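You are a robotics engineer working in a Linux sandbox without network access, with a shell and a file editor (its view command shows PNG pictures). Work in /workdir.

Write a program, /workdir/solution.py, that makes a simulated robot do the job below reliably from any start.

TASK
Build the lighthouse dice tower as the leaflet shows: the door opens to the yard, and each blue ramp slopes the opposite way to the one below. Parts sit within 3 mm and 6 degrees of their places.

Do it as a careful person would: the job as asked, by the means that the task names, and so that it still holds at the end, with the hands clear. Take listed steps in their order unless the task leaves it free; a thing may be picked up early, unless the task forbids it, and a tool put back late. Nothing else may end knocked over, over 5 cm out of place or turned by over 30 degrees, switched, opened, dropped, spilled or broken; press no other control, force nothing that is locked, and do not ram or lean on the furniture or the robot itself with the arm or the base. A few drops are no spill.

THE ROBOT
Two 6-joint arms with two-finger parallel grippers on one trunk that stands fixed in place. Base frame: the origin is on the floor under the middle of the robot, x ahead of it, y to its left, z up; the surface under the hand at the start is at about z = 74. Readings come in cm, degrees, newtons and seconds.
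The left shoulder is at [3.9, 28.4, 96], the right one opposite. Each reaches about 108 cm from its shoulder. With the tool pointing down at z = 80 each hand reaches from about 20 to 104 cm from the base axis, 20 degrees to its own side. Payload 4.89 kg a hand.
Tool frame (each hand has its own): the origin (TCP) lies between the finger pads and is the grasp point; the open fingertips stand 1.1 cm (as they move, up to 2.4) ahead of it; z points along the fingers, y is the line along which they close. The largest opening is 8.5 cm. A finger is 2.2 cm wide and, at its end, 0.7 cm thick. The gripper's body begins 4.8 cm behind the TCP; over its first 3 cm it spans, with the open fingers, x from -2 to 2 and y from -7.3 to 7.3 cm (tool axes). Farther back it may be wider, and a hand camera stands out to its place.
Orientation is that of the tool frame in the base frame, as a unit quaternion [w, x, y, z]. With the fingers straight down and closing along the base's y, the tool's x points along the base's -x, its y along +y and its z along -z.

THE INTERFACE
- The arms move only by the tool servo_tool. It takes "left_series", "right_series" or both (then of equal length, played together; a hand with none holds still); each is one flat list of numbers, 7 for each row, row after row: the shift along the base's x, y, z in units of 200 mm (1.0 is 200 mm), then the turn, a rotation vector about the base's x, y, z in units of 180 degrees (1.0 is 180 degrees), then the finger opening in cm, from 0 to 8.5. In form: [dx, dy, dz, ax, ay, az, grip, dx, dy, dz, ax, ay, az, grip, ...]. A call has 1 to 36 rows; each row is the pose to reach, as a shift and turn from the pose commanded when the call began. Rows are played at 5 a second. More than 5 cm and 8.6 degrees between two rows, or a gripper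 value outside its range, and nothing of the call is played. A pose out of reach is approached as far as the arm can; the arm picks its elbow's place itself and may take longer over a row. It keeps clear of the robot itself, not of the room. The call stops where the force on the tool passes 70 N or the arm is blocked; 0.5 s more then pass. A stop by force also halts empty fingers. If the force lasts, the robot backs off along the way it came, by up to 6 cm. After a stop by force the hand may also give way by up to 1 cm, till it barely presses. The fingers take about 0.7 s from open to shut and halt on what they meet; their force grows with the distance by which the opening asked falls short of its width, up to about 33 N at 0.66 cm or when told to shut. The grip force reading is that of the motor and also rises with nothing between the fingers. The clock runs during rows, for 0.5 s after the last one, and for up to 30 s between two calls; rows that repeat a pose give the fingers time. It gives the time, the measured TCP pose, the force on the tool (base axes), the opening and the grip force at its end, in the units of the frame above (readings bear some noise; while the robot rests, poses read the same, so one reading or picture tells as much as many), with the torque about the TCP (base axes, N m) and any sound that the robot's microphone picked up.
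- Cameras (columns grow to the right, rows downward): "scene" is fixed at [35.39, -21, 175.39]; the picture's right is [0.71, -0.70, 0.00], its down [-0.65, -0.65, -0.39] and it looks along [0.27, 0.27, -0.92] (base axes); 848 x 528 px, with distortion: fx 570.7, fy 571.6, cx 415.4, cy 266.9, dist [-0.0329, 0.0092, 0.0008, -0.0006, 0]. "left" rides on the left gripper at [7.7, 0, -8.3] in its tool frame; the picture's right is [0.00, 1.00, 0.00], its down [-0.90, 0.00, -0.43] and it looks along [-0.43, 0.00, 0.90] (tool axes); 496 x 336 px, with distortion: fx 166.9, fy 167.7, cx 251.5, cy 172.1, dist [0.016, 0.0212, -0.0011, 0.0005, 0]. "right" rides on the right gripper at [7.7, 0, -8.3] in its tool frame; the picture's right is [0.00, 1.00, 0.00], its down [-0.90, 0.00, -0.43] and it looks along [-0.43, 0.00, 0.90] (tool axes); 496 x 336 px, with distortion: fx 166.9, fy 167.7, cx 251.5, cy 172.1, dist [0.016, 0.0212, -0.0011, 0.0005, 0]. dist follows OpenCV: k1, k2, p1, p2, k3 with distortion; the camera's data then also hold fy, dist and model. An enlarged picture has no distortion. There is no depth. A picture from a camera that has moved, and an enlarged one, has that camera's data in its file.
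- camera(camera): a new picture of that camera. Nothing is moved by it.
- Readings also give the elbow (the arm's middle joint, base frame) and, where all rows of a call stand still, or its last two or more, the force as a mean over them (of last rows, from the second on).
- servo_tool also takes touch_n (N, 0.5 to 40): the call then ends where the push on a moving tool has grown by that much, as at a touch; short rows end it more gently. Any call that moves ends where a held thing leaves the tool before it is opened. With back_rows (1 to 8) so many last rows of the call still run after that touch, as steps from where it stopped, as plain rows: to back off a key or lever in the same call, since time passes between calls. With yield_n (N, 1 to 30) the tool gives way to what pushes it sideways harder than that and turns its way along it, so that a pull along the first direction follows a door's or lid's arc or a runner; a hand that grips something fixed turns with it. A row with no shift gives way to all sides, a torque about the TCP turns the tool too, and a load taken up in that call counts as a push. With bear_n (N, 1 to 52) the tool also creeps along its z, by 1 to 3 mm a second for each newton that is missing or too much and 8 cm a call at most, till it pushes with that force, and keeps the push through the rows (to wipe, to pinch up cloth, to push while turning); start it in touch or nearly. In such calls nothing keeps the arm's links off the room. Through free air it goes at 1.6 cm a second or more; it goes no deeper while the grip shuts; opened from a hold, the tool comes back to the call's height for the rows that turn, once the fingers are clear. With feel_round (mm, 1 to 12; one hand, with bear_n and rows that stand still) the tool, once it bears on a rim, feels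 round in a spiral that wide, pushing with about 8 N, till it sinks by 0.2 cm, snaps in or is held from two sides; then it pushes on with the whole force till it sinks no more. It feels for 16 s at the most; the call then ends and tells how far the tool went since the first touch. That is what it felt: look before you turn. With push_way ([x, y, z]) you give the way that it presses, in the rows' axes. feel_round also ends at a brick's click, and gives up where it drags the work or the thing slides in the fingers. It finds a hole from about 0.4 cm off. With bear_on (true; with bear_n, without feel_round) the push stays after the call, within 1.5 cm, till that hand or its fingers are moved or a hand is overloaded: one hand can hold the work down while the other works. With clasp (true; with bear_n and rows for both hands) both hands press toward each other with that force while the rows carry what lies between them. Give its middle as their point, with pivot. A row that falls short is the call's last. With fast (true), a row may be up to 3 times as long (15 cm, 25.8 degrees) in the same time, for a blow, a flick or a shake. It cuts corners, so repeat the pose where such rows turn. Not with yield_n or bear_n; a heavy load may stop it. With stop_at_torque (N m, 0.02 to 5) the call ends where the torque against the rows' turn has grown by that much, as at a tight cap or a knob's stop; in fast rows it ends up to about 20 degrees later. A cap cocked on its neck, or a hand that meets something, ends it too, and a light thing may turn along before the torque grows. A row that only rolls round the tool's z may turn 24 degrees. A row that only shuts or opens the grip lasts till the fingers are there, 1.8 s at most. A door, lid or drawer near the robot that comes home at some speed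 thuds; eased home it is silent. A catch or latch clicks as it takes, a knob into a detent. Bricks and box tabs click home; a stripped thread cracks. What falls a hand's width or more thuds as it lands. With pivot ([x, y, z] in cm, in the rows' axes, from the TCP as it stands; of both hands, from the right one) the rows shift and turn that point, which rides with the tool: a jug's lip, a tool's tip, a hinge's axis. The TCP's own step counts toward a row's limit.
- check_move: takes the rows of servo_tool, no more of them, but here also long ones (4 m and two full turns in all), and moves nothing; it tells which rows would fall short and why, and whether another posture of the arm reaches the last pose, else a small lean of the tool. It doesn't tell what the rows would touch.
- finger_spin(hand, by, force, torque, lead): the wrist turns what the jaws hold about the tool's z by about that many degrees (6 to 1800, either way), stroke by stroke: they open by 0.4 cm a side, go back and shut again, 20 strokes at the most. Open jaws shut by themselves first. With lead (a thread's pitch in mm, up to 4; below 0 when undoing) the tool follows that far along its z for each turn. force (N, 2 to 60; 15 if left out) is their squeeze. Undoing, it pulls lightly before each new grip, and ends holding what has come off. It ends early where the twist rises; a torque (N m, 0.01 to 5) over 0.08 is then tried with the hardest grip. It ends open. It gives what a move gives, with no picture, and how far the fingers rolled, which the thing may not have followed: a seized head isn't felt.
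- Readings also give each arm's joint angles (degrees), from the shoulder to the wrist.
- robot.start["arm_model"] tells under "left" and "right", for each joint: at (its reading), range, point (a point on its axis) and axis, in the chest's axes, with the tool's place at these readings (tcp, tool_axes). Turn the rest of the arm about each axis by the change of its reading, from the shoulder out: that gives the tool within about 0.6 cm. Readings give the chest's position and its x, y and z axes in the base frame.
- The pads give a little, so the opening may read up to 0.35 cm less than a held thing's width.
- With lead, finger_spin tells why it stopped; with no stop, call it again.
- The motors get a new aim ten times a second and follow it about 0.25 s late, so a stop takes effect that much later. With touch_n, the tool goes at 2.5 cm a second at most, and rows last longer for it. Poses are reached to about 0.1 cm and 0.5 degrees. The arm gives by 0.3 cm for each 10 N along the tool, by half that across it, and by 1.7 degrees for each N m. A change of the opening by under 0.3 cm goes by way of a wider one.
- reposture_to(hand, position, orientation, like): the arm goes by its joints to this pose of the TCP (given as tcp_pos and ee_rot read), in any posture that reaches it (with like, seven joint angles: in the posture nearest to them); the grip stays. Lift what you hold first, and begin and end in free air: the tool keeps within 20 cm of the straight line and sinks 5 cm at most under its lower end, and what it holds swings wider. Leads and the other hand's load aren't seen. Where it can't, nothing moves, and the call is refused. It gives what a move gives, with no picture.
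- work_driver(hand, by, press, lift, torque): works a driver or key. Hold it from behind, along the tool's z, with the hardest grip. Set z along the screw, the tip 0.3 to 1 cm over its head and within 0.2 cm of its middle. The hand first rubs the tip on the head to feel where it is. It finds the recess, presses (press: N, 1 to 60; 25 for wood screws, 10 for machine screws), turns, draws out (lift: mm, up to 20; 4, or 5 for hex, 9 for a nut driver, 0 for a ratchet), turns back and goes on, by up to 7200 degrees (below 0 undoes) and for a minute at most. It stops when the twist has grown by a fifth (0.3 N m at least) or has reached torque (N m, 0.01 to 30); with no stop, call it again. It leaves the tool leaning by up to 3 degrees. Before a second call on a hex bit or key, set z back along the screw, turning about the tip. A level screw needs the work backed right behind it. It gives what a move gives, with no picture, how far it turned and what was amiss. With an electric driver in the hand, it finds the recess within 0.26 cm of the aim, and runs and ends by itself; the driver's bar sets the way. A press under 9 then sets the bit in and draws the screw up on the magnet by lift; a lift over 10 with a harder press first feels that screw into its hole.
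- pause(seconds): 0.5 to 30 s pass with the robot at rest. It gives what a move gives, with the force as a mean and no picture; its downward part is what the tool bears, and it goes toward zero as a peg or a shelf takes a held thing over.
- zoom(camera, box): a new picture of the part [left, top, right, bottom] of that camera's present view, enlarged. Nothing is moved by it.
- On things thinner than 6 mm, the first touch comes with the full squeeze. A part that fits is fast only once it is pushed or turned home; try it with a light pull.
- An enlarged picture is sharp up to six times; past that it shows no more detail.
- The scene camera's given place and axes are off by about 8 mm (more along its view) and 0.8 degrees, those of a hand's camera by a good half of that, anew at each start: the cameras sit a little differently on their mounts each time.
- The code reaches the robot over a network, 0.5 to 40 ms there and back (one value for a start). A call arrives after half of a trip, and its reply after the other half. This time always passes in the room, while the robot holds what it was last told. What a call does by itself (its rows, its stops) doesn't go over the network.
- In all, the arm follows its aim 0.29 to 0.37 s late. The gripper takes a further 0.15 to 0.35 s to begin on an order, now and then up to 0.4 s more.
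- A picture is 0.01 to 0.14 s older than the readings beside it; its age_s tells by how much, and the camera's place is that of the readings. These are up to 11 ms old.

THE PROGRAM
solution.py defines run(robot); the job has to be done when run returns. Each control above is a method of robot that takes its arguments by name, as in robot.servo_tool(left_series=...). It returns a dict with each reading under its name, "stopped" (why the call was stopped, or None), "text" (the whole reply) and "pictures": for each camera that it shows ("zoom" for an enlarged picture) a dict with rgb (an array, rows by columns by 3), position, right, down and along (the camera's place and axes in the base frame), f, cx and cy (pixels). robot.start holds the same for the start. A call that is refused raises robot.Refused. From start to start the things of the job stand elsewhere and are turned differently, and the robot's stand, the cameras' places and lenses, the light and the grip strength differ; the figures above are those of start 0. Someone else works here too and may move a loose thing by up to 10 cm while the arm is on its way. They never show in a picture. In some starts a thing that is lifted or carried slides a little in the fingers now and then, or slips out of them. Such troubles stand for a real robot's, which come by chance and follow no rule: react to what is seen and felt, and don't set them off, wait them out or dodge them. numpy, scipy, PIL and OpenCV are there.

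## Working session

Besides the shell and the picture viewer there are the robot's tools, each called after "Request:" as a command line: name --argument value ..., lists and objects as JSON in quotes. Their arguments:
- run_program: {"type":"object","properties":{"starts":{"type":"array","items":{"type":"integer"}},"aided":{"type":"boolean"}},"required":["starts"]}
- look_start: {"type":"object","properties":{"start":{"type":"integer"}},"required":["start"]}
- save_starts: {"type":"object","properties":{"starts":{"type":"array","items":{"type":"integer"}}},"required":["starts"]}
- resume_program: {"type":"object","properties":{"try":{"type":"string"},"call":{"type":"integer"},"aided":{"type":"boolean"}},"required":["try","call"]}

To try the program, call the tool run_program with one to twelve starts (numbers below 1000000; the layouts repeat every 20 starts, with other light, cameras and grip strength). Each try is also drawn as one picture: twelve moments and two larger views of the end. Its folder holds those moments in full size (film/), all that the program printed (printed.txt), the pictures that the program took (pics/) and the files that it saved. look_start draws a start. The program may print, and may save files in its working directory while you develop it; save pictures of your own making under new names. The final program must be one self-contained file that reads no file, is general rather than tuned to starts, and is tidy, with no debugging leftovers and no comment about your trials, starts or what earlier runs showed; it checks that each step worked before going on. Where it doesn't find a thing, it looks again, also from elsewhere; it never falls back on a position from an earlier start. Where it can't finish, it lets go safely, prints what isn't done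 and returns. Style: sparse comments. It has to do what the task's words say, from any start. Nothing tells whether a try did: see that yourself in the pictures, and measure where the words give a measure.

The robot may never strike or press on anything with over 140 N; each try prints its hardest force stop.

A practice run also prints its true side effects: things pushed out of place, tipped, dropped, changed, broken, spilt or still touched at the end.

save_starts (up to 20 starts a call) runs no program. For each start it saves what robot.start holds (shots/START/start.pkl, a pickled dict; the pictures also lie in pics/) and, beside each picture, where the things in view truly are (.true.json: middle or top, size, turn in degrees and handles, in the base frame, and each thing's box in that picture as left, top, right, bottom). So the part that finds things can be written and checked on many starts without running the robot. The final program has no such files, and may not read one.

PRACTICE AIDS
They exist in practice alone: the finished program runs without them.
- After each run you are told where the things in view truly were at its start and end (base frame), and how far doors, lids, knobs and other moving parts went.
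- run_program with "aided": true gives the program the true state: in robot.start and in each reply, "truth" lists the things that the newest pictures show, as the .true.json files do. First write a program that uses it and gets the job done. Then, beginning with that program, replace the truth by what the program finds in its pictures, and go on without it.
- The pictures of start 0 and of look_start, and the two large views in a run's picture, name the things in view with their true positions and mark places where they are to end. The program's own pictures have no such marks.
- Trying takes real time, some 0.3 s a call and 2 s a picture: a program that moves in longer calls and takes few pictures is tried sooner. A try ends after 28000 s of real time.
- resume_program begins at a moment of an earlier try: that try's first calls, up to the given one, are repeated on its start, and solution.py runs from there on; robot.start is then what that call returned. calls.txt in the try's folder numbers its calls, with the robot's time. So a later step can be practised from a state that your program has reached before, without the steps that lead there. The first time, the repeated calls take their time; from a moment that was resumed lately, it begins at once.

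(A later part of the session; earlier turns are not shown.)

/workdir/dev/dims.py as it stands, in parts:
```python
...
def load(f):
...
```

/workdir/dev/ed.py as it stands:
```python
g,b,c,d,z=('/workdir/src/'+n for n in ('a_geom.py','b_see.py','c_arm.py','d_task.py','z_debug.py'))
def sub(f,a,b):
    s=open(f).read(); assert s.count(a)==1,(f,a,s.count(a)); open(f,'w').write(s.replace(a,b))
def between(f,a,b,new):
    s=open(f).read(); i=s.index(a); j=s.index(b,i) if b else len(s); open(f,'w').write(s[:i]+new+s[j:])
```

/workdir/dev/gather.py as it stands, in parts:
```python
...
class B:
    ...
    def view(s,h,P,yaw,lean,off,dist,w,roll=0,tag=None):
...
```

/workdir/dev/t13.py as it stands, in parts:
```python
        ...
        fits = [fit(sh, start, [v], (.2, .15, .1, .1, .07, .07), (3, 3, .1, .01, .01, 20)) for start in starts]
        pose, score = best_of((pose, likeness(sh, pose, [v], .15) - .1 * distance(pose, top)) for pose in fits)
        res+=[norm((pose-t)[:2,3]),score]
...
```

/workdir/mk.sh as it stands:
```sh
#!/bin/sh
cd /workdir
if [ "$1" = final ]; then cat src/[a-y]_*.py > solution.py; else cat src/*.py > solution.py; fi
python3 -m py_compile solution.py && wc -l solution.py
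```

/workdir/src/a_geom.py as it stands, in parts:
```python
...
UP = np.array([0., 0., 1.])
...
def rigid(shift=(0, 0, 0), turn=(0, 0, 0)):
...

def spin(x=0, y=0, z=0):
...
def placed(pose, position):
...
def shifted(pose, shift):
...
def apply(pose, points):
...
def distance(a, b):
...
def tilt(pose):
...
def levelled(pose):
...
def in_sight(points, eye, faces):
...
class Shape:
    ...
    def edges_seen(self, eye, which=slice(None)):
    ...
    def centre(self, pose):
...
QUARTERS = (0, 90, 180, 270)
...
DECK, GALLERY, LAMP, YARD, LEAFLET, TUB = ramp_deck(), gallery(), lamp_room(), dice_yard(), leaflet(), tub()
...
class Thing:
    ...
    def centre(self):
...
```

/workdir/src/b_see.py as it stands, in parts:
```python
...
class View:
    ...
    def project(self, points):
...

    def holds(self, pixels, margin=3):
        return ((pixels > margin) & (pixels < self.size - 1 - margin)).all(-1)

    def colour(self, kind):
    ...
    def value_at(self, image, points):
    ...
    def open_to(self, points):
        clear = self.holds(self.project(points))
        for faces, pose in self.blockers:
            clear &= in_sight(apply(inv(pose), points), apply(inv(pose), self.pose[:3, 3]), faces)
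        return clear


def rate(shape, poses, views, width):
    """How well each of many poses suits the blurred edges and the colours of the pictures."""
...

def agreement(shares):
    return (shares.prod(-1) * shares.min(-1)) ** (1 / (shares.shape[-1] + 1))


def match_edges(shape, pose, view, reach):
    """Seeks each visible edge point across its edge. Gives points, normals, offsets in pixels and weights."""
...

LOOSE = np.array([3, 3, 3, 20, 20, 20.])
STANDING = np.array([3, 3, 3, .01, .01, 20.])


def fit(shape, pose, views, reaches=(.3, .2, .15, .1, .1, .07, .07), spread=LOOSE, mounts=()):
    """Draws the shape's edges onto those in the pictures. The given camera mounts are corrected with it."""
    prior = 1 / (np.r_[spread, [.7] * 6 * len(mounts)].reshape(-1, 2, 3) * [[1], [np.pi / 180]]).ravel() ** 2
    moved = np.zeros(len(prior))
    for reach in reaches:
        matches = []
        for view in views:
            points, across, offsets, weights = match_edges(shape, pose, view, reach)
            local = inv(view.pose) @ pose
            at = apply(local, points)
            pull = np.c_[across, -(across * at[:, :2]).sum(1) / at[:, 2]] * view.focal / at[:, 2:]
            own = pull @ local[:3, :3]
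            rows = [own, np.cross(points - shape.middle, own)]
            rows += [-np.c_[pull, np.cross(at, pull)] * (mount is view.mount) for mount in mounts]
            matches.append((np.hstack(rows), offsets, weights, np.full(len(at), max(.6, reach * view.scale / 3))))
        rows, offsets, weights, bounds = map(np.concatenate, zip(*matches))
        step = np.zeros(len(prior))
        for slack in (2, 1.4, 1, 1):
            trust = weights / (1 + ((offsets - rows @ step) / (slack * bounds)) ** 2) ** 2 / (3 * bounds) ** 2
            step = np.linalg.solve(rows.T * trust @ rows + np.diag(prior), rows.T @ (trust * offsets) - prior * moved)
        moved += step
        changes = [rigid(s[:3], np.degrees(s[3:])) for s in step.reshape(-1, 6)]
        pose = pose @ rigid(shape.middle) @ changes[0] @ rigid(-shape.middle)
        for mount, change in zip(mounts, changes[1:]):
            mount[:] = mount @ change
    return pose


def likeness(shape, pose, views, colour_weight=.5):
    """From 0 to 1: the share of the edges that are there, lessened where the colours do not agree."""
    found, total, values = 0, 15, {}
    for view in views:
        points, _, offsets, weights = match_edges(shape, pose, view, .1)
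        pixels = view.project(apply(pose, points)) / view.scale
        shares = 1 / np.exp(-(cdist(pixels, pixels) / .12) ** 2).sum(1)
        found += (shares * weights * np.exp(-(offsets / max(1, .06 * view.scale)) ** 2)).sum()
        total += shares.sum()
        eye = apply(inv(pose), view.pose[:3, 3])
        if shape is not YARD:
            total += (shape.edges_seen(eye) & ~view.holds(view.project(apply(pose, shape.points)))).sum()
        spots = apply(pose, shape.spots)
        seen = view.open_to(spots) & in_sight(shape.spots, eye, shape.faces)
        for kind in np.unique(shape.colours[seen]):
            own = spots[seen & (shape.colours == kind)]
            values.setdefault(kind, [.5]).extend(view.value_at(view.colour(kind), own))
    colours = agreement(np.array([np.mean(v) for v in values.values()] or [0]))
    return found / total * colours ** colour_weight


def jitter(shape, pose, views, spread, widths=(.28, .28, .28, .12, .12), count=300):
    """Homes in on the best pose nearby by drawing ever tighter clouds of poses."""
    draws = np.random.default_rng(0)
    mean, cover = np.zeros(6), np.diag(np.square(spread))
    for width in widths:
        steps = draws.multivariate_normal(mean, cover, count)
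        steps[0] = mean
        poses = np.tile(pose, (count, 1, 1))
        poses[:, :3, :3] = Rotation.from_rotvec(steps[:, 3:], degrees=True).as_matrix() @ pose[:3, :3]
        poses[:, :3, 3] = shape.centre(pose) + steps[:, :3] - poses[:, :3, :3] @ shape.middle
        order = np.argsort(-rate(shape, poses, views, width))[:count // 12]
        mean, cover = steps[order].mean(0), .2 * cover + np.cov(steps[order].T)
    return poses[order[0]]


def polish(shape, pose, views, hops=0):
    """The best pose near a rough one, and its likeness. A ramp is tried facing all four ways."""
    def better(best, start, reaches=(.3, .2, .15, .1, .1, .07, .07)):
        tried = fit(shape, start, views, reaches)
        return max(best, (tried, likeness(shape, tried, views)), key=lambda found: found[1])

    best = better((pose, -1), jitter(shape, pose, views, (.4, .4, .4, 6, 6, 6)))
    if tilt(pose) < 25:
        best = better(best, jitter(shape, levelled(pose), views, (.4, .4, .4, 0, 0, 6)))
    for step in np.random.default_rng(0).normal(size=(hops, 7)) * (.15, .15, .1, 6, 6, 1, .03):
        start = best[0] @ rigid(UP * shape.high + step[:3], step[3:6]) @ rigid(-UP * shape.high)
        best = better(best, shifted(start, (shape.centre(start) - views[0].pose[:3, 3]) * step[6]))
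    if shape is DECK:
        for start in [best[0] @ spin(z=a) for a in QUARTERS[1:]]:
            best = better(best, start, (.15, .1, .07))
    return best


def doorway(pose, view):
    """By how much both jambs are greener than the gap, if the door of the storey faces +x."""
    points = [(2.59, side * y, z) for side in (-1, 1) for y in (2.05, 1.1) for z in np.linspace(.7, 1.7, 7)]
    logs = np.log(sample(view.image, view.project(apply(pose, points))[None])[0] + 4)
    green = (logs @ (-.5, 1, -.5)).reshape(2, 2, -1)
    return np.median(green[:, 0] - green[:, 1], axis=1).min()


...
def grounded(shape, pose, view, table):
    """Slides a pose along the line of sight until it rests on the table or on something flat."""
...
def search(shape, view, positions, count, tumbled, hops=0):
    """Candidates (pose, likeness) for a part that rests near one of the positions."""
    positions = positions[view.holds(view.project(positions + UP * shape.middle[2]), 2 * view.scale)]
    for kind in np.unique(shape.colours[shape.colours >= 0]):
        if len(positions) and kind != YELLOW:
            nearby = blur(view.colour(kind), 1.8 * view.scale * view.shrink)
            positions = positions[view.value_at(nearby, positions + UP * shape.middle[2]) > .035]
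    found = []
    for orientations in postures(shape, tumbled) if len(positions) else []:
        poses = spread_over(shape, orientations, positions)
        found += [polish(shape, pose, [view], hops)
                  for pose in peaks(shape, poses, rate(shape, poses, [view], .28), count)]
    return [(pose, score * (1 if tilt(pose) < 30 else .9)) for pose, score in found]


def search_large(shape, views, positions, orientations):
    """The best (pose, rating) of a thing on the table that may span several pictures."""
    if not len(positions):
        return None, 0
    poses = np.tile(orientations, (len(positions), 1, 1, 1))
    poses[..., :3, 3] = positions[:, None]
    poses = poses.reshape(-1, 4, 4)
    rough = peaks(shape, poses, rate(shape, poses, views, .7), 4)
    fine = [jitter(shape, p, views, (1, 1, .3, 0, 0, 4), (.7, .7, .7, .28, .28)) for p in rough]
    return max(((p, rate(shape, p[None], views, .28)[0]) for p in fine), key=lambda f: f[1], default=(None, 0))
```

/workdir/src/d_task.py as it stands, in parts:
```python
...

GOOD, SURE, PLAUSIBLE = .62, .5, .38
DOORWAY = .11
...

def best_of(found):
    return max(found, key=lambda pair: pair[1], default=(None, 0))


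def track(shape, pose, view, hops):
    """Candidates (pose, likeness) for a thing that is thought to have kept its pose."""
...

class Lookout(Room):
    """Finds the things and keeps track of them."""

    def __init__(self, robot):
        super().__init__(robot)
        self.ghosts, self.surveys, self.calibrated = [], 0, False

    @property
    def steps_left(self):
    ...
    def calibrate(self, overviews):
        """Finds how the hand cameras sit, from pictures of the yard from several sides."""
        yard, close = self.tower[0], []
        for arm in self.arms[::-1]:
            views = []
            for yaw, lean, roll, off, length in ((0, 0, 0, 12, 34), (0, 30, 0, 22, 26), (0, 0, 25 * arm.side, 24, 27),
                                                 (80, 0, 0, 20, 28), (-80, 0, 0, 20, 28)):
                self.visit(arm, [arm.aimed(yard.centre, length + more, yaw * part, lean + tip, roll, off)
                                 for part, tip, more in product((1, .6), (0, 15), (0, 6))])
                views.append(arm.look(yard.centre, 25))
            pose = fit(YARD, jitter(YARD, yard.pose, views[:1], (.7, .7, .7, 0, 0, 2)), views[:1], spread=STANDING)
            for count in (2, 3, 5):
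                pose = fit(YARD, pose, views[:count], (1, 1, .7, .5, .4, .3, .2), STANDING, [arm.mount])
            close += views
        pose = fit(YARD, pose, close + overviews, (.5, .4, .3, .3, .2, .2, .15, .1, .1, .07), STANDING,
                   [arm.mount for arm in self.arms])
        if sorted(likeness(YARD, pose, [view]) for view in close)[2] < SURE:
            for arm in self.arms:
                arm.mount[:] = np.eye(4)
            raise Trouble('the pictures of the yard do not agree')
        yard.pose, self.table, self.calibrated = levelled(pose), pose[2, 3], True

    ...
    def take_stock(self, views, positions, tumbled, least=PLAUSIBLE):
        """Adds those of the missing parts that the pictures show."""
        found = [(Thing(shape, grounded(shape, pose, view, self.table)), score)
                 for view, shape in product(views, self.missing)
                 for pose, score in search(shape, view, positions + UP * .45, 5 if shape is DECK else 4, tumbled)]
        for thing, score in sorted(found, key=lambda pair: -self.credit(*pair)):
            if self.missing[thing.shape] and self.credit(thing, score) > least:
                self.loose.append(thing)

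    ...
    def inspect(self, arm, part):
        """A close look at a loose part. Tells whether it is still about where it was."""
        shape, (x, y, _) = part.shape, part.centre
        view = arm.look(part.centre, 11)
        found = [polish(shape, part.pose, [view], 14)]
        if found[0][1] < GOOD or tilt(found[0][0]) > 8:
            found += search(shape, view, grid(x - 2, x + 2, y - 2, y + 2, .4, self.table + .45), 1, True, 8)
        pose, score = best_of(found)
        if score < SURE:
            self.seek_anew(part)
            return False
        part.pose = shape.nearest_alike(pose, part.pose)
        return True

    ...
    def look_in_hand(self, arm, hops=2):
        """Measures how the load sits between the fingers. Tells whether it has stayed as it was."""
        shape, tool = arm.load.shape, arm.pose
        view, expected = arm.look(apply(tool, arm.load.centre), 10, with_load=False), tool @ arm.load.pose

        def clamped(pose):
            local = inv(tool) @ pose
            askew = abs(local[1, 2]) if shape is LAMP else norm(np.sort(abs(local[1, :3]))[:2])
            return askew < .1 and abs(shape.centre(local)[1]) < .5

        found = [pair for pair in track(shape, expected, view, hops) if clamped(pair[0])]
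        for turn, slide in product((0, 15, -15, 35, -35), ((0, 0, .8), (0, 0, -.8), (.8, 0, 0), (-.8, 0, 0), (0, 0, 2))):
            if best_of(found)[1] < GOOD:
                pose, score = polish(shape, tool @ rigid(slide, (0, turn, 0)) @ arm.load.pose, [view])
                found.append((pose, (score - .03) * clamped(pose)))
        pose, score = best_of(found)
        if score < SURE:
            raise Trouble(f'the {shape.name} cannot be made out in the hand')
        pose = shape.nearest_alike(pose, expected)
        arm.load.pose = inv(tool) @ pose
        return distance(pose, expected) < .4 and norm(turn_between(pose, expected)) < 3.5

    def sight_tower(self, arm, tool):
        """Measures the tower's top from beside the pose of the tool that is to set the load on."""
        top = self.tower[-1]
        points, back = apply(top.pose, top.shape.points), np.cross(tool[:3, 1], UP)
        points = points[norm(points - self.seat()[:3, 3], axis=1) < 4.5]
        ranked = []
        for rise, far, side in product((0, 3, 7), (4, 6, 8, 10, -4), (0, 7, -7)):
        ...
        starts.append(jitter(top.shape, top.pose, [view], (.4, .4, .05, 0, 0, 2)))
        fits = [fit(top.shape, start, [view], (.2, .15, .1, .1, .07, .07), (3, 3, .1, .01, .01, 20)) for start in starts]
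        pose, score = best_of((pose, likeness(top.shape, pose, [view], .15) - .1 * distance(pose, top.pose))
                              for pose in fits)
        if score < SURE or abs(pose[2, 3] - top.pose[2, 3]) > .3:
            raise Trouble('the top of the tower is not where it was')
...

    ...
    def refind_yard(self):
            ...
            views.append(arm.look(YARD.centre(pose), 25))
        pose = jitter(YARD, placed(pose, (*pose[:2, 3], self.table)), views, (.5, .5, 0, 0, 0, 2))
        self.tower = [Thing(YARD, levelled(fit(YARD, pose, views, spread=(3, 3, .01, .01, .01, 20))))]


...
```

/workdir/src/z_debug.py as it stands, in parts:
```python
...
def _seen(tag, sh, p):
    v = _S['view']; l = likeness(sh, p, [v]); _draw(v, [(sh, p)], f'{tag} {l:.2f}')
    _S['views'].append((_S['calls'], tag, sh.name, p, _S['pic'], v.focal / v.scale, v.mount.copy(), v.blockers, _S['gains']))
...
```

```bash
cd /workdir/dev && export OMP_NUM_THREADS=1 OPENBLAS_NUM_THREADS=1 && cp -r ../src /tmp/src_013 && python3 - <<'E'
from ed import *
between(b,"def likeness(","def jitter(",'''def edge_share(shape, pose, view):
    points, _, offsets, weights = match_edges(shape, pose, view, .1)
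    pixels = view.project(apply(pose, points)) / view.scale
    shares = 1 / np.exp(-(cdist(pixels, pixels) / .12) ** 2).sum(1)
    found = shares * weights * np.exp(-(offsets / max(1, .06 * view.scale)) ** 2)
    cut_off = shape.edges_seen(view.eye(pose)) & ~view.holds(view.project(apply(pose, shape.points)))
    return found.sum() / (15 + shares.sum() + (shape is not YARD) * cut_off.sum())


def colour_share(shape, pose, view):
    spots = apply(pose, shape.spots)
    seen = view.open_to(spots) & in_sight(shape.spots, view.eye(pose), shape.faces)
    shares = [np.r_[view.value_at(view.colour(kind), spots[seen & (shape.colours == kind)]), .5].mean()
              for kind in np.unique(shape.colours[seen])]
    return agreement(np.array(shares or [0]))


def likeness(shape, pose, view):
    """From 0 to 1: the share of the edges that are there, lessened where the colours do not agree."""
    return edge_share(shape, pose, view) * colour_share(shape, pose, view) ** .3


''')
between(b,"def polish(","def doorway(",'''def polish(shape, pose, view, hops=0):
    """The best pose near a rough one, and its likeness. A ramp is tried facing all four ways."""
    def better(best, start, reaches=REACHES):
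        tried = fit(shape, start, [view], reaches)
        return best_of([best, (tried, likeness(shape, tried, view))])

    best = better((pose, -1), jitter(shape, pose, [view], (.4, .4, .4, 6, 6, 6)))
    if tilt(pose) < 25:
        best = better(best, jitter(shape, levelled(pose), [view], (.4, .4, .4, 0, 0, 6)))
    for step in np.random.default_rng(0).normal(size=(hops, 7)) * (.15, .15, .1, 6, 6, 1, .03):
        start = best[0] @ rigid(UP * shape.high + step[:3], step[3:6]) @ rigid(-UP * shape.high)
        best = better(best, shifted(start, (shape.centre(start) - view.pose[:3, 3]) * step[6]))
    if shape is DECK:
        for start in [best[0] @ spin(z=a) for a in QUARTERS[1:]]:
            best = better(best, start, (.15, .1, .07))
    return best


def track(shape, pose, view, hops):
    """Candidates (pose, likeness) for a thing that is thought to have kept its pose."""
    near = fit(shape, pose, [view])
    return [(near, likeness(shape, near, view) + .01), polish(shape, pose, view, hops)]


''')
between(d,"def best_of(","class Lookout","")
sub(b,"def agreement(shares):",'''def best_of(found):
    return max(found, key=lambda pair: pair[1], default=(None, 0))


def agreement(shares):''')
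sub(b,"    return max(((p, rate(shape, p[None], views, .28)[0]) for p in fine), key=lambda f: f[1], default=(None, 0))","    return best_of((pose, rate(shape, pose[None], views, .28)[0]) for pose in fine)")
sub(b,"LOOSE = np.array([3, 3, 3, 20, 20, 20.])\nSTANDING = np.array([3, 3, 3, .01, .01, 20.])","REACHES = (.3, .2, .15, .1, .1, .07, .07)\nLOOSE, STANDING, SLIDING = (3, 3, 3, 20, 20, 20), (3, 3, 3, .01, .01, 20), (3, 3, .1, .01, .01, 20)")
sub(b,"def fit(shape, pose, views, reaches=(.3, .2, .15, .1, .1, .07, .07), spread","def fit(shape, pose, views, reaches=REACHES, spread")
sub(b,"polish(shape, pose, [view], hops)\n                  for","polish(shape, pose, view, hops)\n                  for")
sub(b,"    def holds(self, pixels","""    def eye(self, pose):
        return apply(inv(pose), self.pose[:3, 3])

    def holds(self, pixels""")
sub(b,"in_sight(apply(inv(pose), points), apply(inv(pose), self.pose[:3, 3]), faces)","in_sight(apply(inv(pose), points), self.eye(pose), faces)")
sub(d,"likeness(YARD, pose, [view])","likeness(YARD, pose, view)")
sub(d,"found = [(Thing(shape, grounded(shape, pose, view, self.table)), score)\n","found = [(Thing(shape, grounded(shape, pose, view, self.table)), score * colour_share(shape, pose, view) ** .2)\n")
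sub(d,"polish(shape, part.pose, [view], 14)","polish(shape, part.pose, view, 14)")
sub(d,"""        for turn, slide in product((0, 15, -15, 35, -35), ((0, 0, .8), (0, 0, -.8), (.8, 0, 0), (-.8, 0, 0), (0, 0, 2))):
            if best_of(found)[1] < GOOD:
                pose, score = polish(shape, tool @ rigid(slide, (0, turn, 0)) @ arm.load.pose, [view])
""","""        for turn, (x, z) in product((0, 15, -15, 35, -35), ((0, .8), (0, -.8), (.8, 0), (-.8, 0), (0, 2))):
            if best_of(found)[1] < GOOD:
                pose, score = polish(shape, tool @ rigid((x, 0, z), (0, turn, 0)) @ arm.load.pose, view)
""")
between(d,"        fits = [fit(top.shape, start","        if score < SURE or abs(pose[2, 3]","""        fits = [fit(top.shape, start, [view], REACHES[1:], SLIDING) for start in starts]
        pose, score = best_of((pose, likeness(top.shape, pose, view) - .1 * distance(pose, top.pose)) for pose in fits)
""")
sub(d,"spread=(3, 3, .01, .01, .01, 20))))]","spread=SLIDING)))]")
sub(d,"GOOD, SURE, PLAUSIBLE = .62, .5, .38","GOOD, SURE, PLAUSIBLE = .65, .52, .38")
sub(z,"likeness(sh, p, [v])","likeness(sh, p, v)")
E
sed -i 's/likeness(sh, pose, \[v\], .15)/likeness(sh, pose, v)/' t13.py; grep -n "\[view\]" ../src/*.py; time python3 t13.py | grep -v storey
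```

```text
../src/b_see.py:236:        tried = fit(shape, start, [view], reaches)
../src/b_see.py:239:    best = better((pose, -1), jitter(shape, pose, [view], (.4, .4, .4, 6, 6, 6)))
../src/b_see.py:241:        best = better(best, jitter(shape, levelled(pose), [view], (.4, .4, .4, 0, 0, 6)))
../src/b_see.py:253:    near = fit(shape, pose, [view])
../src/b_see.py:317:                  for pose in peaks(shape, poses, rate(shape, poses, [view], .28), count)]
../src/d_task.py:393:        starts.append(jitter(top.shape, top.pose, [view], (.4, .4, .05, 0, 0, 2)))
../src/d_task.py:394:        fits = [fit(top.shape, start, [view], REACHES[1:], SLIDING) for start in starts]
106 133 ramp deck [0.06 0.61 0.33 0.37 7.6  0.03 0.08 0.25]
109 261 black gallery [ 0.13  0.66  0.13  0.67  7.61 -0.02  0.49  0.17]
[0.06 0.74 0.06 0.72 7.54 0.05 0.36 0.31] [ 0.01  0.61  0.01  0.37  6.01 -0.02  0.01  0.14] [0.14 0.83 0.33 0.81 8.43 0.25 1.44 0.44]
real	1m20.629s
user	1m19.801s
sys	0m0.679s
```

```bash
cd /workdir/dev && python3 - <<'E'
from ed import *
sub(d,"""        pose = jitter(YARD, placed(pose, (*pose[:2, 3], self.table)), views, (.5, .5, 0, 0, 0, 2))
        self.tower = [Thing(YARD, levelled(fit(YARD, pose, views, spread=SLIDING)))]""","""        pose = jitter(YARD, placed(pose, (*pose[:2, 3], self.table)), views, (.5, .5, 0, 0, 0, 2))
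        self.tower = [Thing(YARD, levelled(fit(YARD, pose, views, spread=(3, 3, .01, .01, .01, 20))))]""")
E
cd .. && ./mk.sh
```

```text
1487 solution.py
```

Request:
run_program --starts '[113,115,116,118,120,121,122,123,125,134,139,157]' --aided true

```text
start 113: the program ran to its end; ended at 444 s after 257 calls; force stops 0; side effects: none; picture: runs/014_start113/film.png
truly, at the start (base frame, cm): green door storey middle [84.9, 14.4, 76.5], turned -133.0 degrees; ramp deck middle [63.5, 27.8, 76.5], turned -146.0 degrees; white storey middle [76.8, 46.7, 76.9], turned 37.0 degrees; ramp deck middle [59.4, 13.3, 75.6], turned 172.0 degrees; red storey middle [65.4, 41.8, 76.9], turned 10.0 degrees; ramp deck middle [77.2, -14.7, 76.5], turned -47.0 degrees; white storey middle [52.7, -19.8, 76.0], turned 69.0 degrees; black gallery middle [73.1, 32.9, 76.2], turned -144.0 degrees; yellow lamp room middle [77.1, -4.9, 77.5], turned 167.0 degrees; purple parts board middle [74.3, -14.0, 74.4], turned -90.0 degrees; blue parts board middle [74.3, 38.0, 74.4], turned -90.0 degrees; dice yard middle [71.8, 12.0, 75.9], turned -90.0 degrees; yellow t-shirt middle [80.6, -38.4, 77.6]; blue wash tub middle [79.8, -38.8, 76.2], turned 90.0 degrees; red t-shirt middle [79.0, 62.4, 77.6]
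truly, at the end (base frame, cm): green door storey middle [71.7, 17.5, 77.9], turned -90.0 degrees; ramp deck middle [71.7, 17.6, 81.5], turned 90.0 degrees; white storey middle [71.7, 17.6, 83.2], turned 90.0 degrees; ramp deck middle [71.7, 17.6, 86.3], turned -90.0 degrees; red storey middle [71.7, 17.7, 87.9], turned 0.0 degrees; ramp deck middle [71.7, 17.6, 91.1], turned 90.0 degrees; white storey middle [71.6, 17.6, 92.7], turned 90.0 degrees; black gallery middle [71.6, 17.7, 95.5], turned -180.0 degrees; yellow lamp room middle [71.6, 17.7, 97.6], turned -167.0 degrees

start 115: the program ran to its end; ended at 529 s after 308 calls; force stops 0; side effects: none; picture: runs/014_start115/film.png
truly, at the start (base frame, cm): green door storey middle [50.5, -2.7, 76.5], turned 46.0 degrees; ramp deck middle [45.5, 28.4, 75.6], turned -123.0 degrees; white storey middle [70.7, 37.2, 76.9], turned 82.0 degrees; ramp deck middle [40.9, -26.5, 75.6], turned -64.0 degrees; red storey middle [61.0, 31.0, 76.9], turned 94.0 degrees; ramp deck middle [72.7, -25.6, 76.5], turned -169.0 degrees; white storey middle [58.8, -32.8, 76.9], turned -90.0 degrees; black gallery middle [74.0, -2.7, 75.3], turned -31.0 degrees; yellow lamp room middle [74.2, -16.1, 77.5], turned 74.0 degrees; blue parts board middle [64.3, 28.0, 74.4], turned -90.0 degrees; red t-shirt middle [69.0, 52.4, 77.6]; purple parts board middle [64.3, -24.0, 74.4], turned -90.0 degrees; white wash tub middle [69.8, 52.8, 76.2], turned 90.0 degrees; dice yard middle [61.8, 2.0, 75.9], turned -90.0 degrees; lighthouse leaflet middle [90.7, -2.1, 87.3], turned -89.0 degrees; yellow t-shirt middle [70.6, -48.4, 77.6]
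truly, at the end (base frame, cm): green door storey middle [61.8, 7.6, 77.9], turned -90.0 degrees; ramp deck middle [61.8, 7.6, 81.5], turned 89.0 degrees; white storey middle [61.8, 7.6, 83.2], turned -1.0 degrees; ramp deck middle [61.7, 7.5, 91.1], turned 90.0 degrees; red storey middle [61.7, 7.5, 87.9], turned 90.0 degrees; ramp deck middle [61.7, 7.5, 86.3], turned -91.0 degrees; white storey middle [61.7, 7.5, 92.7], turned 0.0 degrees; black gallery middle [61.8, 7.5, 95.5], turned -90.0 degrees; yellow lamp room middle [61.8, 7.6, 97.6], turned 96.0 degrees; red t-shirt middle [69.0, 52.4, 77.6]; yellow t-shirt middle [70.6, -48.4, 77.6]; blue wash tub middle [69.8, -48.8, 76.2], turned 90.0 degrees; white wash tub middle [69.8, 52.8, 76.2], turned 90.0 degrees

start 116: the program ran to its end; ended at 510 s after 314 calls; force stops 0; side effects: none; picture: runs/014_start116/film.png
truly, at the start (base frame, cm): green door storey middle [56.2, -31.8, 77.4], turned -142.0 degrees; ramp deck middle [48.0, 6.3, 75.6], turned 128.0 degrees; white storey middle [76.0, 29.7, 76.8], turned 99.0 degrees; ramp deck middle [58.8, -24.0, 76.5], turned -90.0 degrees; red storey middle [61.0, 34.0, 76.9], turned -23.0 degrees; ramp deck middle [70.6, -31.8, 76.5], turned 66.0 degrees; white storey middle [47.7, -16.0, 76.0], turned 0.0 degrees; black gallery middle [49.0, 16.9, 75.3], turned -136.0 degrees; yellow lamp room middle [65.2, -14.5, 77.5], turned -40.0 degrees; purple parts board middle [64.3, -24.0, 74.4], turned -90.0 degrees; blue parts board middle [64.3, 28.0, 74.4], turned -90.0 degrees; dice yard middle [61.8, 2.0, 75.9], turned -90.0 degrees; yellow t-shirt middle [70.6, -48.4, 77.6]; blue wash tub middle [69.8, -48.8, 76.2],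 turned 90.0 degrees; lighthouse leaflet middle [90.6, -1.7, 87.3], turned -88.0 degrees; red t-shirt middle [69.0, 52.4, 77.6]
truly, at the end (base frame, cm): green door storey middle [61.8, 7.6, 77.9], turned -90.0 degrees; ramp deck middle [61.8, 7.6, 81.5], turned 90.0 degrees; white storey middle [61.8, 7.6, 83.2], turned 90.0 degrees; ramp deck middle [61.8, 7.6, 86.3], turned -90.0 degrees; red storey middle [61.7, 7.5, 87.9], turned 0.0 degrees; ramp deck middle [61.7, 7.5, 91.1], turned 90.0 degrees; white storey middle [61.7, 7.5, 92.7], turned 0.0 degrees; black gallery middle [61.7, 7.5, 95.5], turned -180.0 degrees; yellow lamp room middle [61.8, 7.5, 97.6], turned 1.0 degrees; red t-shirt middle [69.0, 52.4, 77.6]; yellow t-shirt middle [70.6, -48.4, 77.6]; blue wash tub middle [69.8, -48.8, 76.2], turned 90.0 degrees; white wash tub middle [69.8, 52.8, 76.2], turned 90.0 degrees

start 118: the program ran to its end; ended at 454 s after 271 calls; force stops 0; side effects: none; picture: runs/014_start118/film.png
truly, at the start (base frame, cm): green door storey middle [50.5, 17.1, 77.4], turned -162.0 degrees; ramp deck middle [46.9, 9.2, 75.6], turned -178.0 degrees; white storey middle [39.3, 27.0, 76.0], turned 68.0 degrees; ramp deck middle [41.2, -21.7, 75.6], turned -106.0 degrees; red storey middle [54.6, 33.8, 76.9], turned 118.0 degrees; ramp deck middle [53.5, -14.0, 76.5], turned 147.0 degrees; white storey middle [54.9, -24.7, 76.9], turned 126.0 degrees; black gallery middle [61.9, 22.9, 76.2], turned -113.0 degrees; yellow lamp room middle [70.2, 10.6, 76.6], turned 4.0 degrees; dice yard middle [56.8, 2.0, 75.9], turned -90.0 degrees; purple parts board middle [59.3, -24.0, 74.4], turned -90.0 degrees; blue parts board middle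 [59.3, 28.0, 74.4], turned -90.0 degrees; lighthouse leaflet middle [85.8, -11.9, 87.3], turned -90.0 degrees; red t-shirt middle [64.0, 52.4, 77.6]; white wash tub middle [64.8, 52.8, 76.2], turned 90.0 degrees
truly, at the end (base frame, cm): green door storey middle [56.8, 7.5, 77.9], turned -90.0 degrees; ramp deck middle [56.8, 7.4, 81.5], turned 90.0 degrees; white storey middle [56.9, 7.4, 83.2], turned 90.0 degrees; ramp deck middle [56.8, 7.6, 91.1], turned 90.0 degrees; red storey middle [56.9, 7.5, 87.9], turned 90.0 degrees; ramp deck middle [56.8, 7.5, 86.3], turned -90.0 degrees; white storey middle [56.8, 7.6, 92.7], turned 180.0 degrees; black gallery middle [56.8, 7.6, 95.5], turned -90.0 degrees; yellow lamp room middle [56.7, 7.6, 97.6], turned -20.0 degrees; red t-shirt middle [64.0, 52.4, 77.6]; yellow t-shirt middle [65.6, -48.4, 77.6]; blue wash tub middle [64.8, -48.8, 76.2], turned 90.0 degrees; white wash tub middle [64.8, 52.8, 76.2], turned 90.0 degrees; blue parts board middle [59.3, 28.0, 74.4], turned -90.0 degrees

start 120: the program ran to its end; ended at 526 s after 302 calls; force stops 0; side effects: none; picture: runs/014_start120/film.png
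truly, at the start (base frame, cm): green door storey middle [79.4, 14.4, 76.5], turned 92.0 degrees; ramp deck middle [50.9, -2.0, 75.6], turned -101.0 degrees; white storey middle [79.4, -0.2, 76.0], turned -97.0 degrees; ramp deck middle [49.6, -20.9, 75.6], turned -50.0 degrees; red storey middle [66.3, 38.9, 76.9], turned -153.0 degrees; ramp deck middle [67.0, -27.2, 76.5], turned -79.0 degrees; white storey middle [56.5, -11.3, 76.6], turned 21.0 degrees; black gallery middle [79.2, 26.6, 76.2], turned 141.0 degrees; yellow lamp room middle [84.7, -25.5, 76.3], turned -80.0 degrees; blue parts board middle [69.3, 33.0, 74.4], turned -90.0 degrees; purple parts board middle [69.3, -19.0, 74.4], turned -90.0 degrees; red t-shirt middle [74.0, 57.4, 77.6]; dice yard middle [66.8, 7.0, 75.9], turned -90.0 degrees; white wash tub middle [74.8, 57.8, 76.2], turned 90.0 degrees; yellow t-shirt middle [75.6, -43.4, 77.6]
truly, at the end (base frame, cm): green door storey middle [66.8, 12.5, 77.9], turned -90.0 degrees; ramp deck middle [66.8, 12.5, 81.5], turned 90.0 degrees; white storey middle [66.7, 12.5, 83.2], turned -90.0 degrees; ramp deck middle [66.7, 12.5, 86.3], turned -90.0 degrees; red storey middle [66.7, 12.5, 87.9], turned -180.0 degrees; ramp deck middle [66.6, 12.5, 91.1], turned 90.0 degrees; white storey middle [66.6, 12.5, 92.7], turned 90.0 degrees; black gallery middle [66.6, 12.5, 95.5], turned -179.0 degrees; yellow lamp room middle [66.6, 12.5, 97.6], turned -59.0 degrees; red t-shirt middle [74.0, 57.4, 77.6]

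start 121: the program ran to its end; ended at 478 s after 284 calls; force stops 0; side effects: none; picture: runs/014_start121/film.png
truly, at the start (base frame, cm): green door storey middle [51.4, -15.9, 77.4], turned 121.0 degrees; ramp deck middle [75.3, 38.6, 75.6], turned -178.0 degrees; white storey middle [69.5, 17.0, 76.0], turned 75.0 degrees; ramp deck middle [43.3, -8.1, 75.6], turned -3.0 degrees; red storey middle [49.5, 34.1, 76.9], turned -86.0 degrees; ramp deck middle [75.2, -15.7, 75.6], turned -104.0 degrees; white storey middle [64.8, -3.0, 76.9], turned -84.0 degrees; black gallery middle [64.2, 29.4, 76.2], turned 14.0 degrees; yellow lamp room middle [67.7, 6.3, 76.6], turned -152.0 degrees; purple parts board middle [59.3, -14.0, 74.4], turned -90.0 degrees; blue parts board middle [59.3, 38.0, 74.4], turned -90.0 degrees; dice yard middle [56.8, 12.0, 75.9], turned -90.0 degrees; yellow t-shirt middle [65.6, -38.4, 77.6]; lighthouse leaflet middle [84.3, 12.0, 87.3], turned -90.0 degrees; blue wash tub middle [64.8, -38.8, 76.2], turned 90.0 degrees; red t-shirt middle [64.0, 62.4, 77.6]
truly, at the end (base frame, cm): green door storey middle [56.8, 17.5, 77.9], turned -90.0 degrees; ramp deck middle [56.7, 17.5, 81.5], turned 90.0 degrees; white storey middle [56.7, 17.5, 83.2], turned 0.0 degrees; ramp deck middle [56.7, 17.5, 86.3], turned -90.0 degrees; red storey middle [56.7, 17.5, 87.9], turned -90.0 degrees; ramp deck middle [56.7, 17.6, 91.1], turned 90.0 degrees; white storey middle [56.7, 17.6, 92.7], turned -89.0 degrees; black gallery middle [56.7, 17.6, 95.5], turned 0.0 degrees; yellow lamp room middle [56.6, 17.6, 97.6], turned -150.0 degrees; red t-shirt middle [64.0, 62.4, 77.6]; blue parts board middle [59.3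, 38.0, 74.4], turned -90.0 degrees; yellow t-shirt middle [65.6, -38.4, 77.6]; blue wash tub middle [64.8, -38.8, 76.2], turned 90.0 degrees; white wash tub middle [64.8, 62.8, 76.2], turned 90.0 degrees

start 122: the program ran to its end; ended at 551 s after 311 calls; force stops 0; side effects: none; picture: runs/014_start122/film.png
truly, at the start (base frame, cm): green door storey middle [53.5, -7.8, 77.4], turned -105.0 degrees; ramp deck middle [51.1, 41.0, 76.5], turned 67.0 degrees; white storey middle [50.4, 25.6, 76.9], turned 180.0 degrees; ramp deck middle [46.1, -24.1, 76.1], turned -165.0 degrees; red storey middle [62.6, 29.9, 76.9], turned -168.0 degrees; ramp deck middle [43.3, 1.9, 75.6], turned 108.0 degrees; white storey middle [54.8, -18.0, 76.9], turned 174.0 degrees; black gallery middle [68.5, 5.7, 75.3], turned 2.0 degrees; yellow lamp room middle [84.0, -24.0, 76.6], turned -165.0 degrees; blue parts board middle [59.3, 33.0, 74.4], turned -90.0 degrees; yellow t-shirt middle [65.6, -43.4, 77.6]; blue wash tub middle [64.8, -43.8, 76.2], turned 90.0 degrees; purple parts board middle [59.3, -19.0, 74.4], turned -90.0 degrees; red t-shirt middle [64.0, 57.4, 77.6]; lighthouse leaflet middle [84.7, 11.0, 87.3], turned -89.0 degrees; dice yard middle [56.8, 7.0, 75.9], turned -90.0 degrees
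truly, at the end (base frame, cm): green door storey middle [56.8, 12.5, 77.9], turned -90.0 degrees; ramp deck middle [56.7, 12.5, 86.3], turned -90.0 degrees; white storey middle [56.7, 12.5, 83.2], turned 180.0 degrees; ramp deck middle [56.6, 12.6, 91.1], turned 90.0 degrees; red storey middle [56.7, 12.6, 87.9], turned 180.0 degrees; ramp deck middle [56.8, 12.5, 81.5], turned 90.0 degrees; white storey middle [56.7, 12.5, 92.7], turned -180.0 degrees; black gallery middle [56.7, 12.5, 95.5], turned -180.0 degrees; yellow lamp room middle [56.7, 12.5, 97.6], turned -115.0 degrees; red t-shirt middle [64.0, 57.4, 77.6]; yellow t-shirt middle [65.6, -43.4, 77.6]; blue wash tub middle [64.8, -43.8, 76.2], turned 90.0 degrees; white wash tub middle [64.8, 57.8, 76.2], turned 90.0 degrees; blue parts board middle [59.3, 33.0, 74.4], turned -90.0 degrees

start 123: the program ran to its end; ended at 481 s after 302 calls; force stops 0; side effects: none; picture: runs/014_start123/film.png
truly, at the start (base frame, cm): green door storey middle [53.0, 9.1, 76.5], turned 162.0 degrees; ramp deck middle [52.9, -6.3, 75.6], turned 12.0 degrees; white storey middle [76.8, 34.9, 76.9], turned 125.0 degrees; ramp deck middle [50.3, -22.5, 75.6], turned 42.0 degrees; red storey middle [59.9, 28.6, 76.9], turned 73.0 degrees; ramp deck middle [62.3, -31.1, 76.5], turned -35.0 degrees; white storey middle [83.4, -24.8, 76.5], turned 13.0 degrees; black gallery middle [70.1, 23.9, 76.2], turned 105.0 degrees; yellow lamp room middle [80.1, 6.8, 76.6], turned -130.0 degrees; blue parts board middle [66.8, 27.4, 74.4], turned -88.0 degrees; red t-shirt middle [74.0, 52.4, 77.6]; white wash tub middle [74.8, 52.8, 76.2], turned 90.0 degrees; dice yard middle [66.8, 2.0, 75.9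], turned -90.0 degrees; purple parts board middle [69.4, -23.4, 74.4], turned -93.0 degrees; lighthouse leaflet middle [97.2, 4.0, 87.3], turned -90.0 degrees
truly, at the end (base frame, cm): green door storey middle [66.8, 7.5, 77.9], turned -90.0 degrees; ramp deck middle [66.7, 7.4, 81.5], turned 90.0 degrees; white storey middle [66.7, 7.4, 83.2], turned 90.0 degrees; ramp deck middle [66.7, 7.4, 86.3], turned -90.0 degrees; red storey middle [66.6, 7.5, 87.9], turned 90.0 degrees; ramp deck middle [66.6, 7.4, 91.1], turned 90.0 degrees; white storey middle [66.6, 7.4, 92.7], turned 0.0 degrees; black gallery middle [66.6, 7.4, 95.5], turned 90.0 degrees; yellow lamp room middle [66.6, 7.4, 97.6], turned -81.0 degrees; red t-shirt middle [74.0, 52.4, 77.6]

start 125: the program ran to its end; ended at 504 s after 295 calls; force stops 0; side effects: none; picture: runs/014_start125/film.png
truly, at the start (base frame, cm): green door storey middle [43.7, 6.3, 76.5], turned 113.0 degrees; ramp deck middle [43.2, 24.0, 75.6], turned -12.0 degrees; white storey middle [60.9, 47.1, 76.9], turned 88.0 degrees; ramp deck middle [47.0, -13.8, 76.5], turned 153.0 degrees; red storey middle [57.3, 37.5, 76.9], turned -105.0 degrees; ramp deck middle [67.1, -19.6, 76.5], turned 136.0 degrees; white storey middle [56.8, -12.8, 76.9], turned 149.0 degrees; black gallery middle [69.3, 36.1, 76.2], turned 65.0 degrees; yellow lamp room middle [69.0, 6.1, 76.6], turned 175.0 degrees; purple parts board middle [56.3, -13.8, 74.4], turned -90.0 degrees; blue parts board middle [59.3, 38.0, 74.4], turned -90.0 degrees; dice yard middle [56.8, 12.0, 75.9], turned -90.0 degrees; red t-shirt middle [64.0, 62.4, 77.6]; white wash tub middle [64.8, 62.8, 76.2], turned 90.0 degrees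; yellow t-shirt middle [65.6, -38.4, 77.6]; blue wash tub middle [64.8, -38.8, 76.2], turned 90.0 degrees
truly, at the end (base frame, cm): green door storey middle [56.8, 17.5, 77.9], turned -90.0 degrees; ramp deck middle [56.8, 17.5, 81.5], turned 90.0 degrees; white storey middle [56.8, 17.5, 83.2], turned 0.0 degrees; ramp deck middle [56.9, 17.5, 86.3], turned -90.0 degrees; red storey middle [56.9, 17.6, 87.9], turned -90.0 degrees; ramp deck middle [56.9, 17.6, 91.1], turned 90.0 degrees; white storey middle [56.9, 17.6, 92.7], turned -180.0 degrees; black gallery middle [56.9, 17.6, 95.5], turned 90.0 degrees; yellow lamp room middle [56.9, 17.6, 97.6], turned 173.0 degrees; red t-shirt middle [64.0, 62.4, 77.6]; blue parts board middle [59.3, 38.0, 74.4], turned -90.0 degrees; yellow t-shirt middle [65.6, -38.4, 77.6]; blue wash tub middle [64.8, -38.8, 76.2], turned 90.0 degrees; white wash tub middle [64.8, 62.8, 76.2], turned 90.0 degrees

start 134: the program ran to its end; ended at 479 s after 271 calls; force stops 0; side effects: none; picture: runs/014_start134/film.png
truly, at the start (base frame, cm): green door storey middle [45.3, -11.5, 77.0], turned 137.0 degrees; ramp deck middle [69.4, 1.0, 75.6], turned 159.0 degrees; white storey middle [71.3, 37.2, 76.7], turned 92.0 degrees; ramp deck middle [67.3, -9.5, 76.5], turned 93.0 degrees; red storey middle [62.6, 37.3, 76.9], turned -173.0 degrees; ramp deck middle [68.0, -27.3, 76.5], turned 6.0 degrees; white storey middle [40.7, -25.3, 76.0], turned -100.0 degrees; black gallery middle [62.0, 22.9, 76.2], turned 95.0 degrees; yellow lamp room middle [63.7, -18.2, 77.5], turned 19.0 degrees; purple parts board middle [59.3, -19.0, 74.4], turned -90.0 degrees; blue parts board middle [59.3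, 33.0, 74.4], turned -90.0 degrees; yellow t-shirt middle [65.6, -43.4, 77.6]; lighthouse leaflet middle [85.3, 13.1, 87.3], turned -88.0 degrees; blue wash tub middle [64.8, -43.8, 76.2], turned 90.0 degrees; red t-shirt middle [64.0, 57.4, 77.6]; dice yard middle [56.8, 7.0, 75.9], turned -90.0 degrees
truly, at the end (base frame, cm): green door storey middle [56.8, 12.5, 77.9], turned -90.0 degrees; ramp deck middle [56.9, 12.6, 81.5], turned 90.0 degrees; white storey middle [56.9, 12.6, 83.2], turned 90.0 degrees; ramp deck middle [56.8, 12.6, 86.3], turned -90.0 degrees; red storey middle [56.8, 12.6, 87.9], turned 179.0 degrees; ramp deck middle [56.8, 12.6, 91.1], turned 90.0 degrees; white storey middle [56.8, 12.6, 92.7], turned -90.0 degrees; black gallery middle [56.7, 12.7, 95.5], turned 180.0 degrees; yellow lamp room middle [56.7, 12.7, 97.6], turned 43.0 degrees; red t-shirt middle [64.0, 57.4, 77.6]; yellow t-shirt middle [65.6, -43.4, 77.6]; blue wash tub middle [64.8, -43.8, 76.2], turned 90.0 degrees; white wash tub middle [64.8, 57.8, 76.2], turned 90.0 degrees; blue parts board middle [59.3, 33.0, 74.4], turned -90.0 degrees

start 139: the program ran to its end; ended at 586 s after 349 calls; force stops 0; side effects: none; picture: runs/014_start139/film.png
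truly, at the start (base frame, cm): green door storey middle [49.9, -17.5, 76.5], turned -79.0 degrees; ramp deck middle [78.4, 2.0, 75.6], turned -61.0 degrees; white storey middle [60.0, 32.5, 76.9], turned 24.0 degrees; ramp deck middle [78.6, -9.5, 76.2], turned 148.0 degrees; red storey middle [47.8, 17.7, 76.0], turned -142.0 degrees; ramp deck middle [54.0, -28.0, 75.6], turned -65.0 degrees; white storey middle [51.1, -1.5, 76.0], turned -21.0 degrees; black gallery middle [67.1, 22.3, 76.2], turned -62.0 degrees; yellow lamp room middle [72.4, -32.1, 77.5], turned 104.0 degrees; purple parts board middle [69.3, -24.0, 74.4], turned -90.0 degrees; blue parts board middle [69.3, 28.0, 74.4], turned -90.0 degrees; dice yard middle [66.8, 2.0, 75.9], turned -90.0 degrees; red t-shirt middle [74.0, 52.4, 77.6]; white wash tub middle [74.8, 52.8, 76.2], turned 90.0 degrees; yellow t-shirt middle [75.6, -48.4, 77.6]
truly, at the end (base frame, cm): green door storey middle [66.7, 7.5, 77.9], turned -90.0 degrees; ramp deck middle [66.7, 7.6, 81.5], turned 90.0 degrees; white storey middle [66.5, 7.6, 92.7], turned 0.0 degrees; ramp deck middle [66.6, 7.6, 84.8], turned -90.0 degrees; red storey middle [66.6, 7.6, 87.9], turned 180.0 degrees; ramp deck middle [66.6, 7.6, 91.1], turned 90.0 degrees; white storey middle [66.7, 7.6, 83.2], turned 0.0 degrees; black gallery middle [66.5, 7.6, 95.5], turned -90.0 degrees; yellow lamp room middle [66.5, 7.6, 97.6], turned -180.0 degrees; red t-shirt middle [74.0, 52.4, 77.6]

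start 157: the program ran to its end; ended at 496 s after 274 calls; force stops 0; side effects: none; picture: runs/014_start157/film.png
truly, at the start (base frame, cm): green door storey middle [82.8, -6.4, 76.5], turned -90.0 degrees; ramp deck middle [94.5, 27.5, 75.6], turned -49.0 degrees; white storey middle [78.5, 29.3, 76.9], turned 61.0 degrees; ramp deck middle [79.6, -19.2, 76.5], turned -128.0 degrees; red storey middle [66.8, 26.8, 76.9], turned -15.0 degrees; ramp deck middle [98.0, -32.5, 75.6], turned 5.0 degrees; white storey middle [68.8, -37.8, 76.9], turned -90.0 degrees; black gallery middle [82.2, 8.6, 75.9], turned -170.0 degrees; yellow lamp room middle [67.2, -18.0, 77.5], turned 77.0 degrees; purple parts board middle [74.3, -29.0, 74.4], turned -90.0 degrees; blue parts board middle [74.3, 23.0, 74.4], turned -90.0 degrees; dice yard middle [71.8, -3.0, 75.9], turned -90.0 degrees; yellow t-shirt middle [80.6, -53.4, 77.6]; blue wash tub middle [79.8, -53.8, 76.2], turned 90.0 degrees
truly, at the end (base frame, cm): green door storey middle [71.8, 2.5, 77.9], turned -90.0 degrees; ramp deck middle [71.9, 2.6, 86.3], turned -90.0 degrees; white storey middle [71.9, 2.6, 83.2], turned 90.0 degrees; ramp deck middle [71.9, 2.5, 81.5], turned 90.0 degrees; red storey middle [71.8, 2.6, 87.9], turned 1.0 degrees; ramp deck middle [71.9, 2.6, 91.1], turned 90.0 degrees; white storey middle [71.9, 2.6, 92.7], turned 1.0 degrees; black gallery middle [71.8, 2.6, 95.5], turned -179.0 degrees; yellow lamp room middle [71.9, 2.6, 97.6], turned 127.0 degrees
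```

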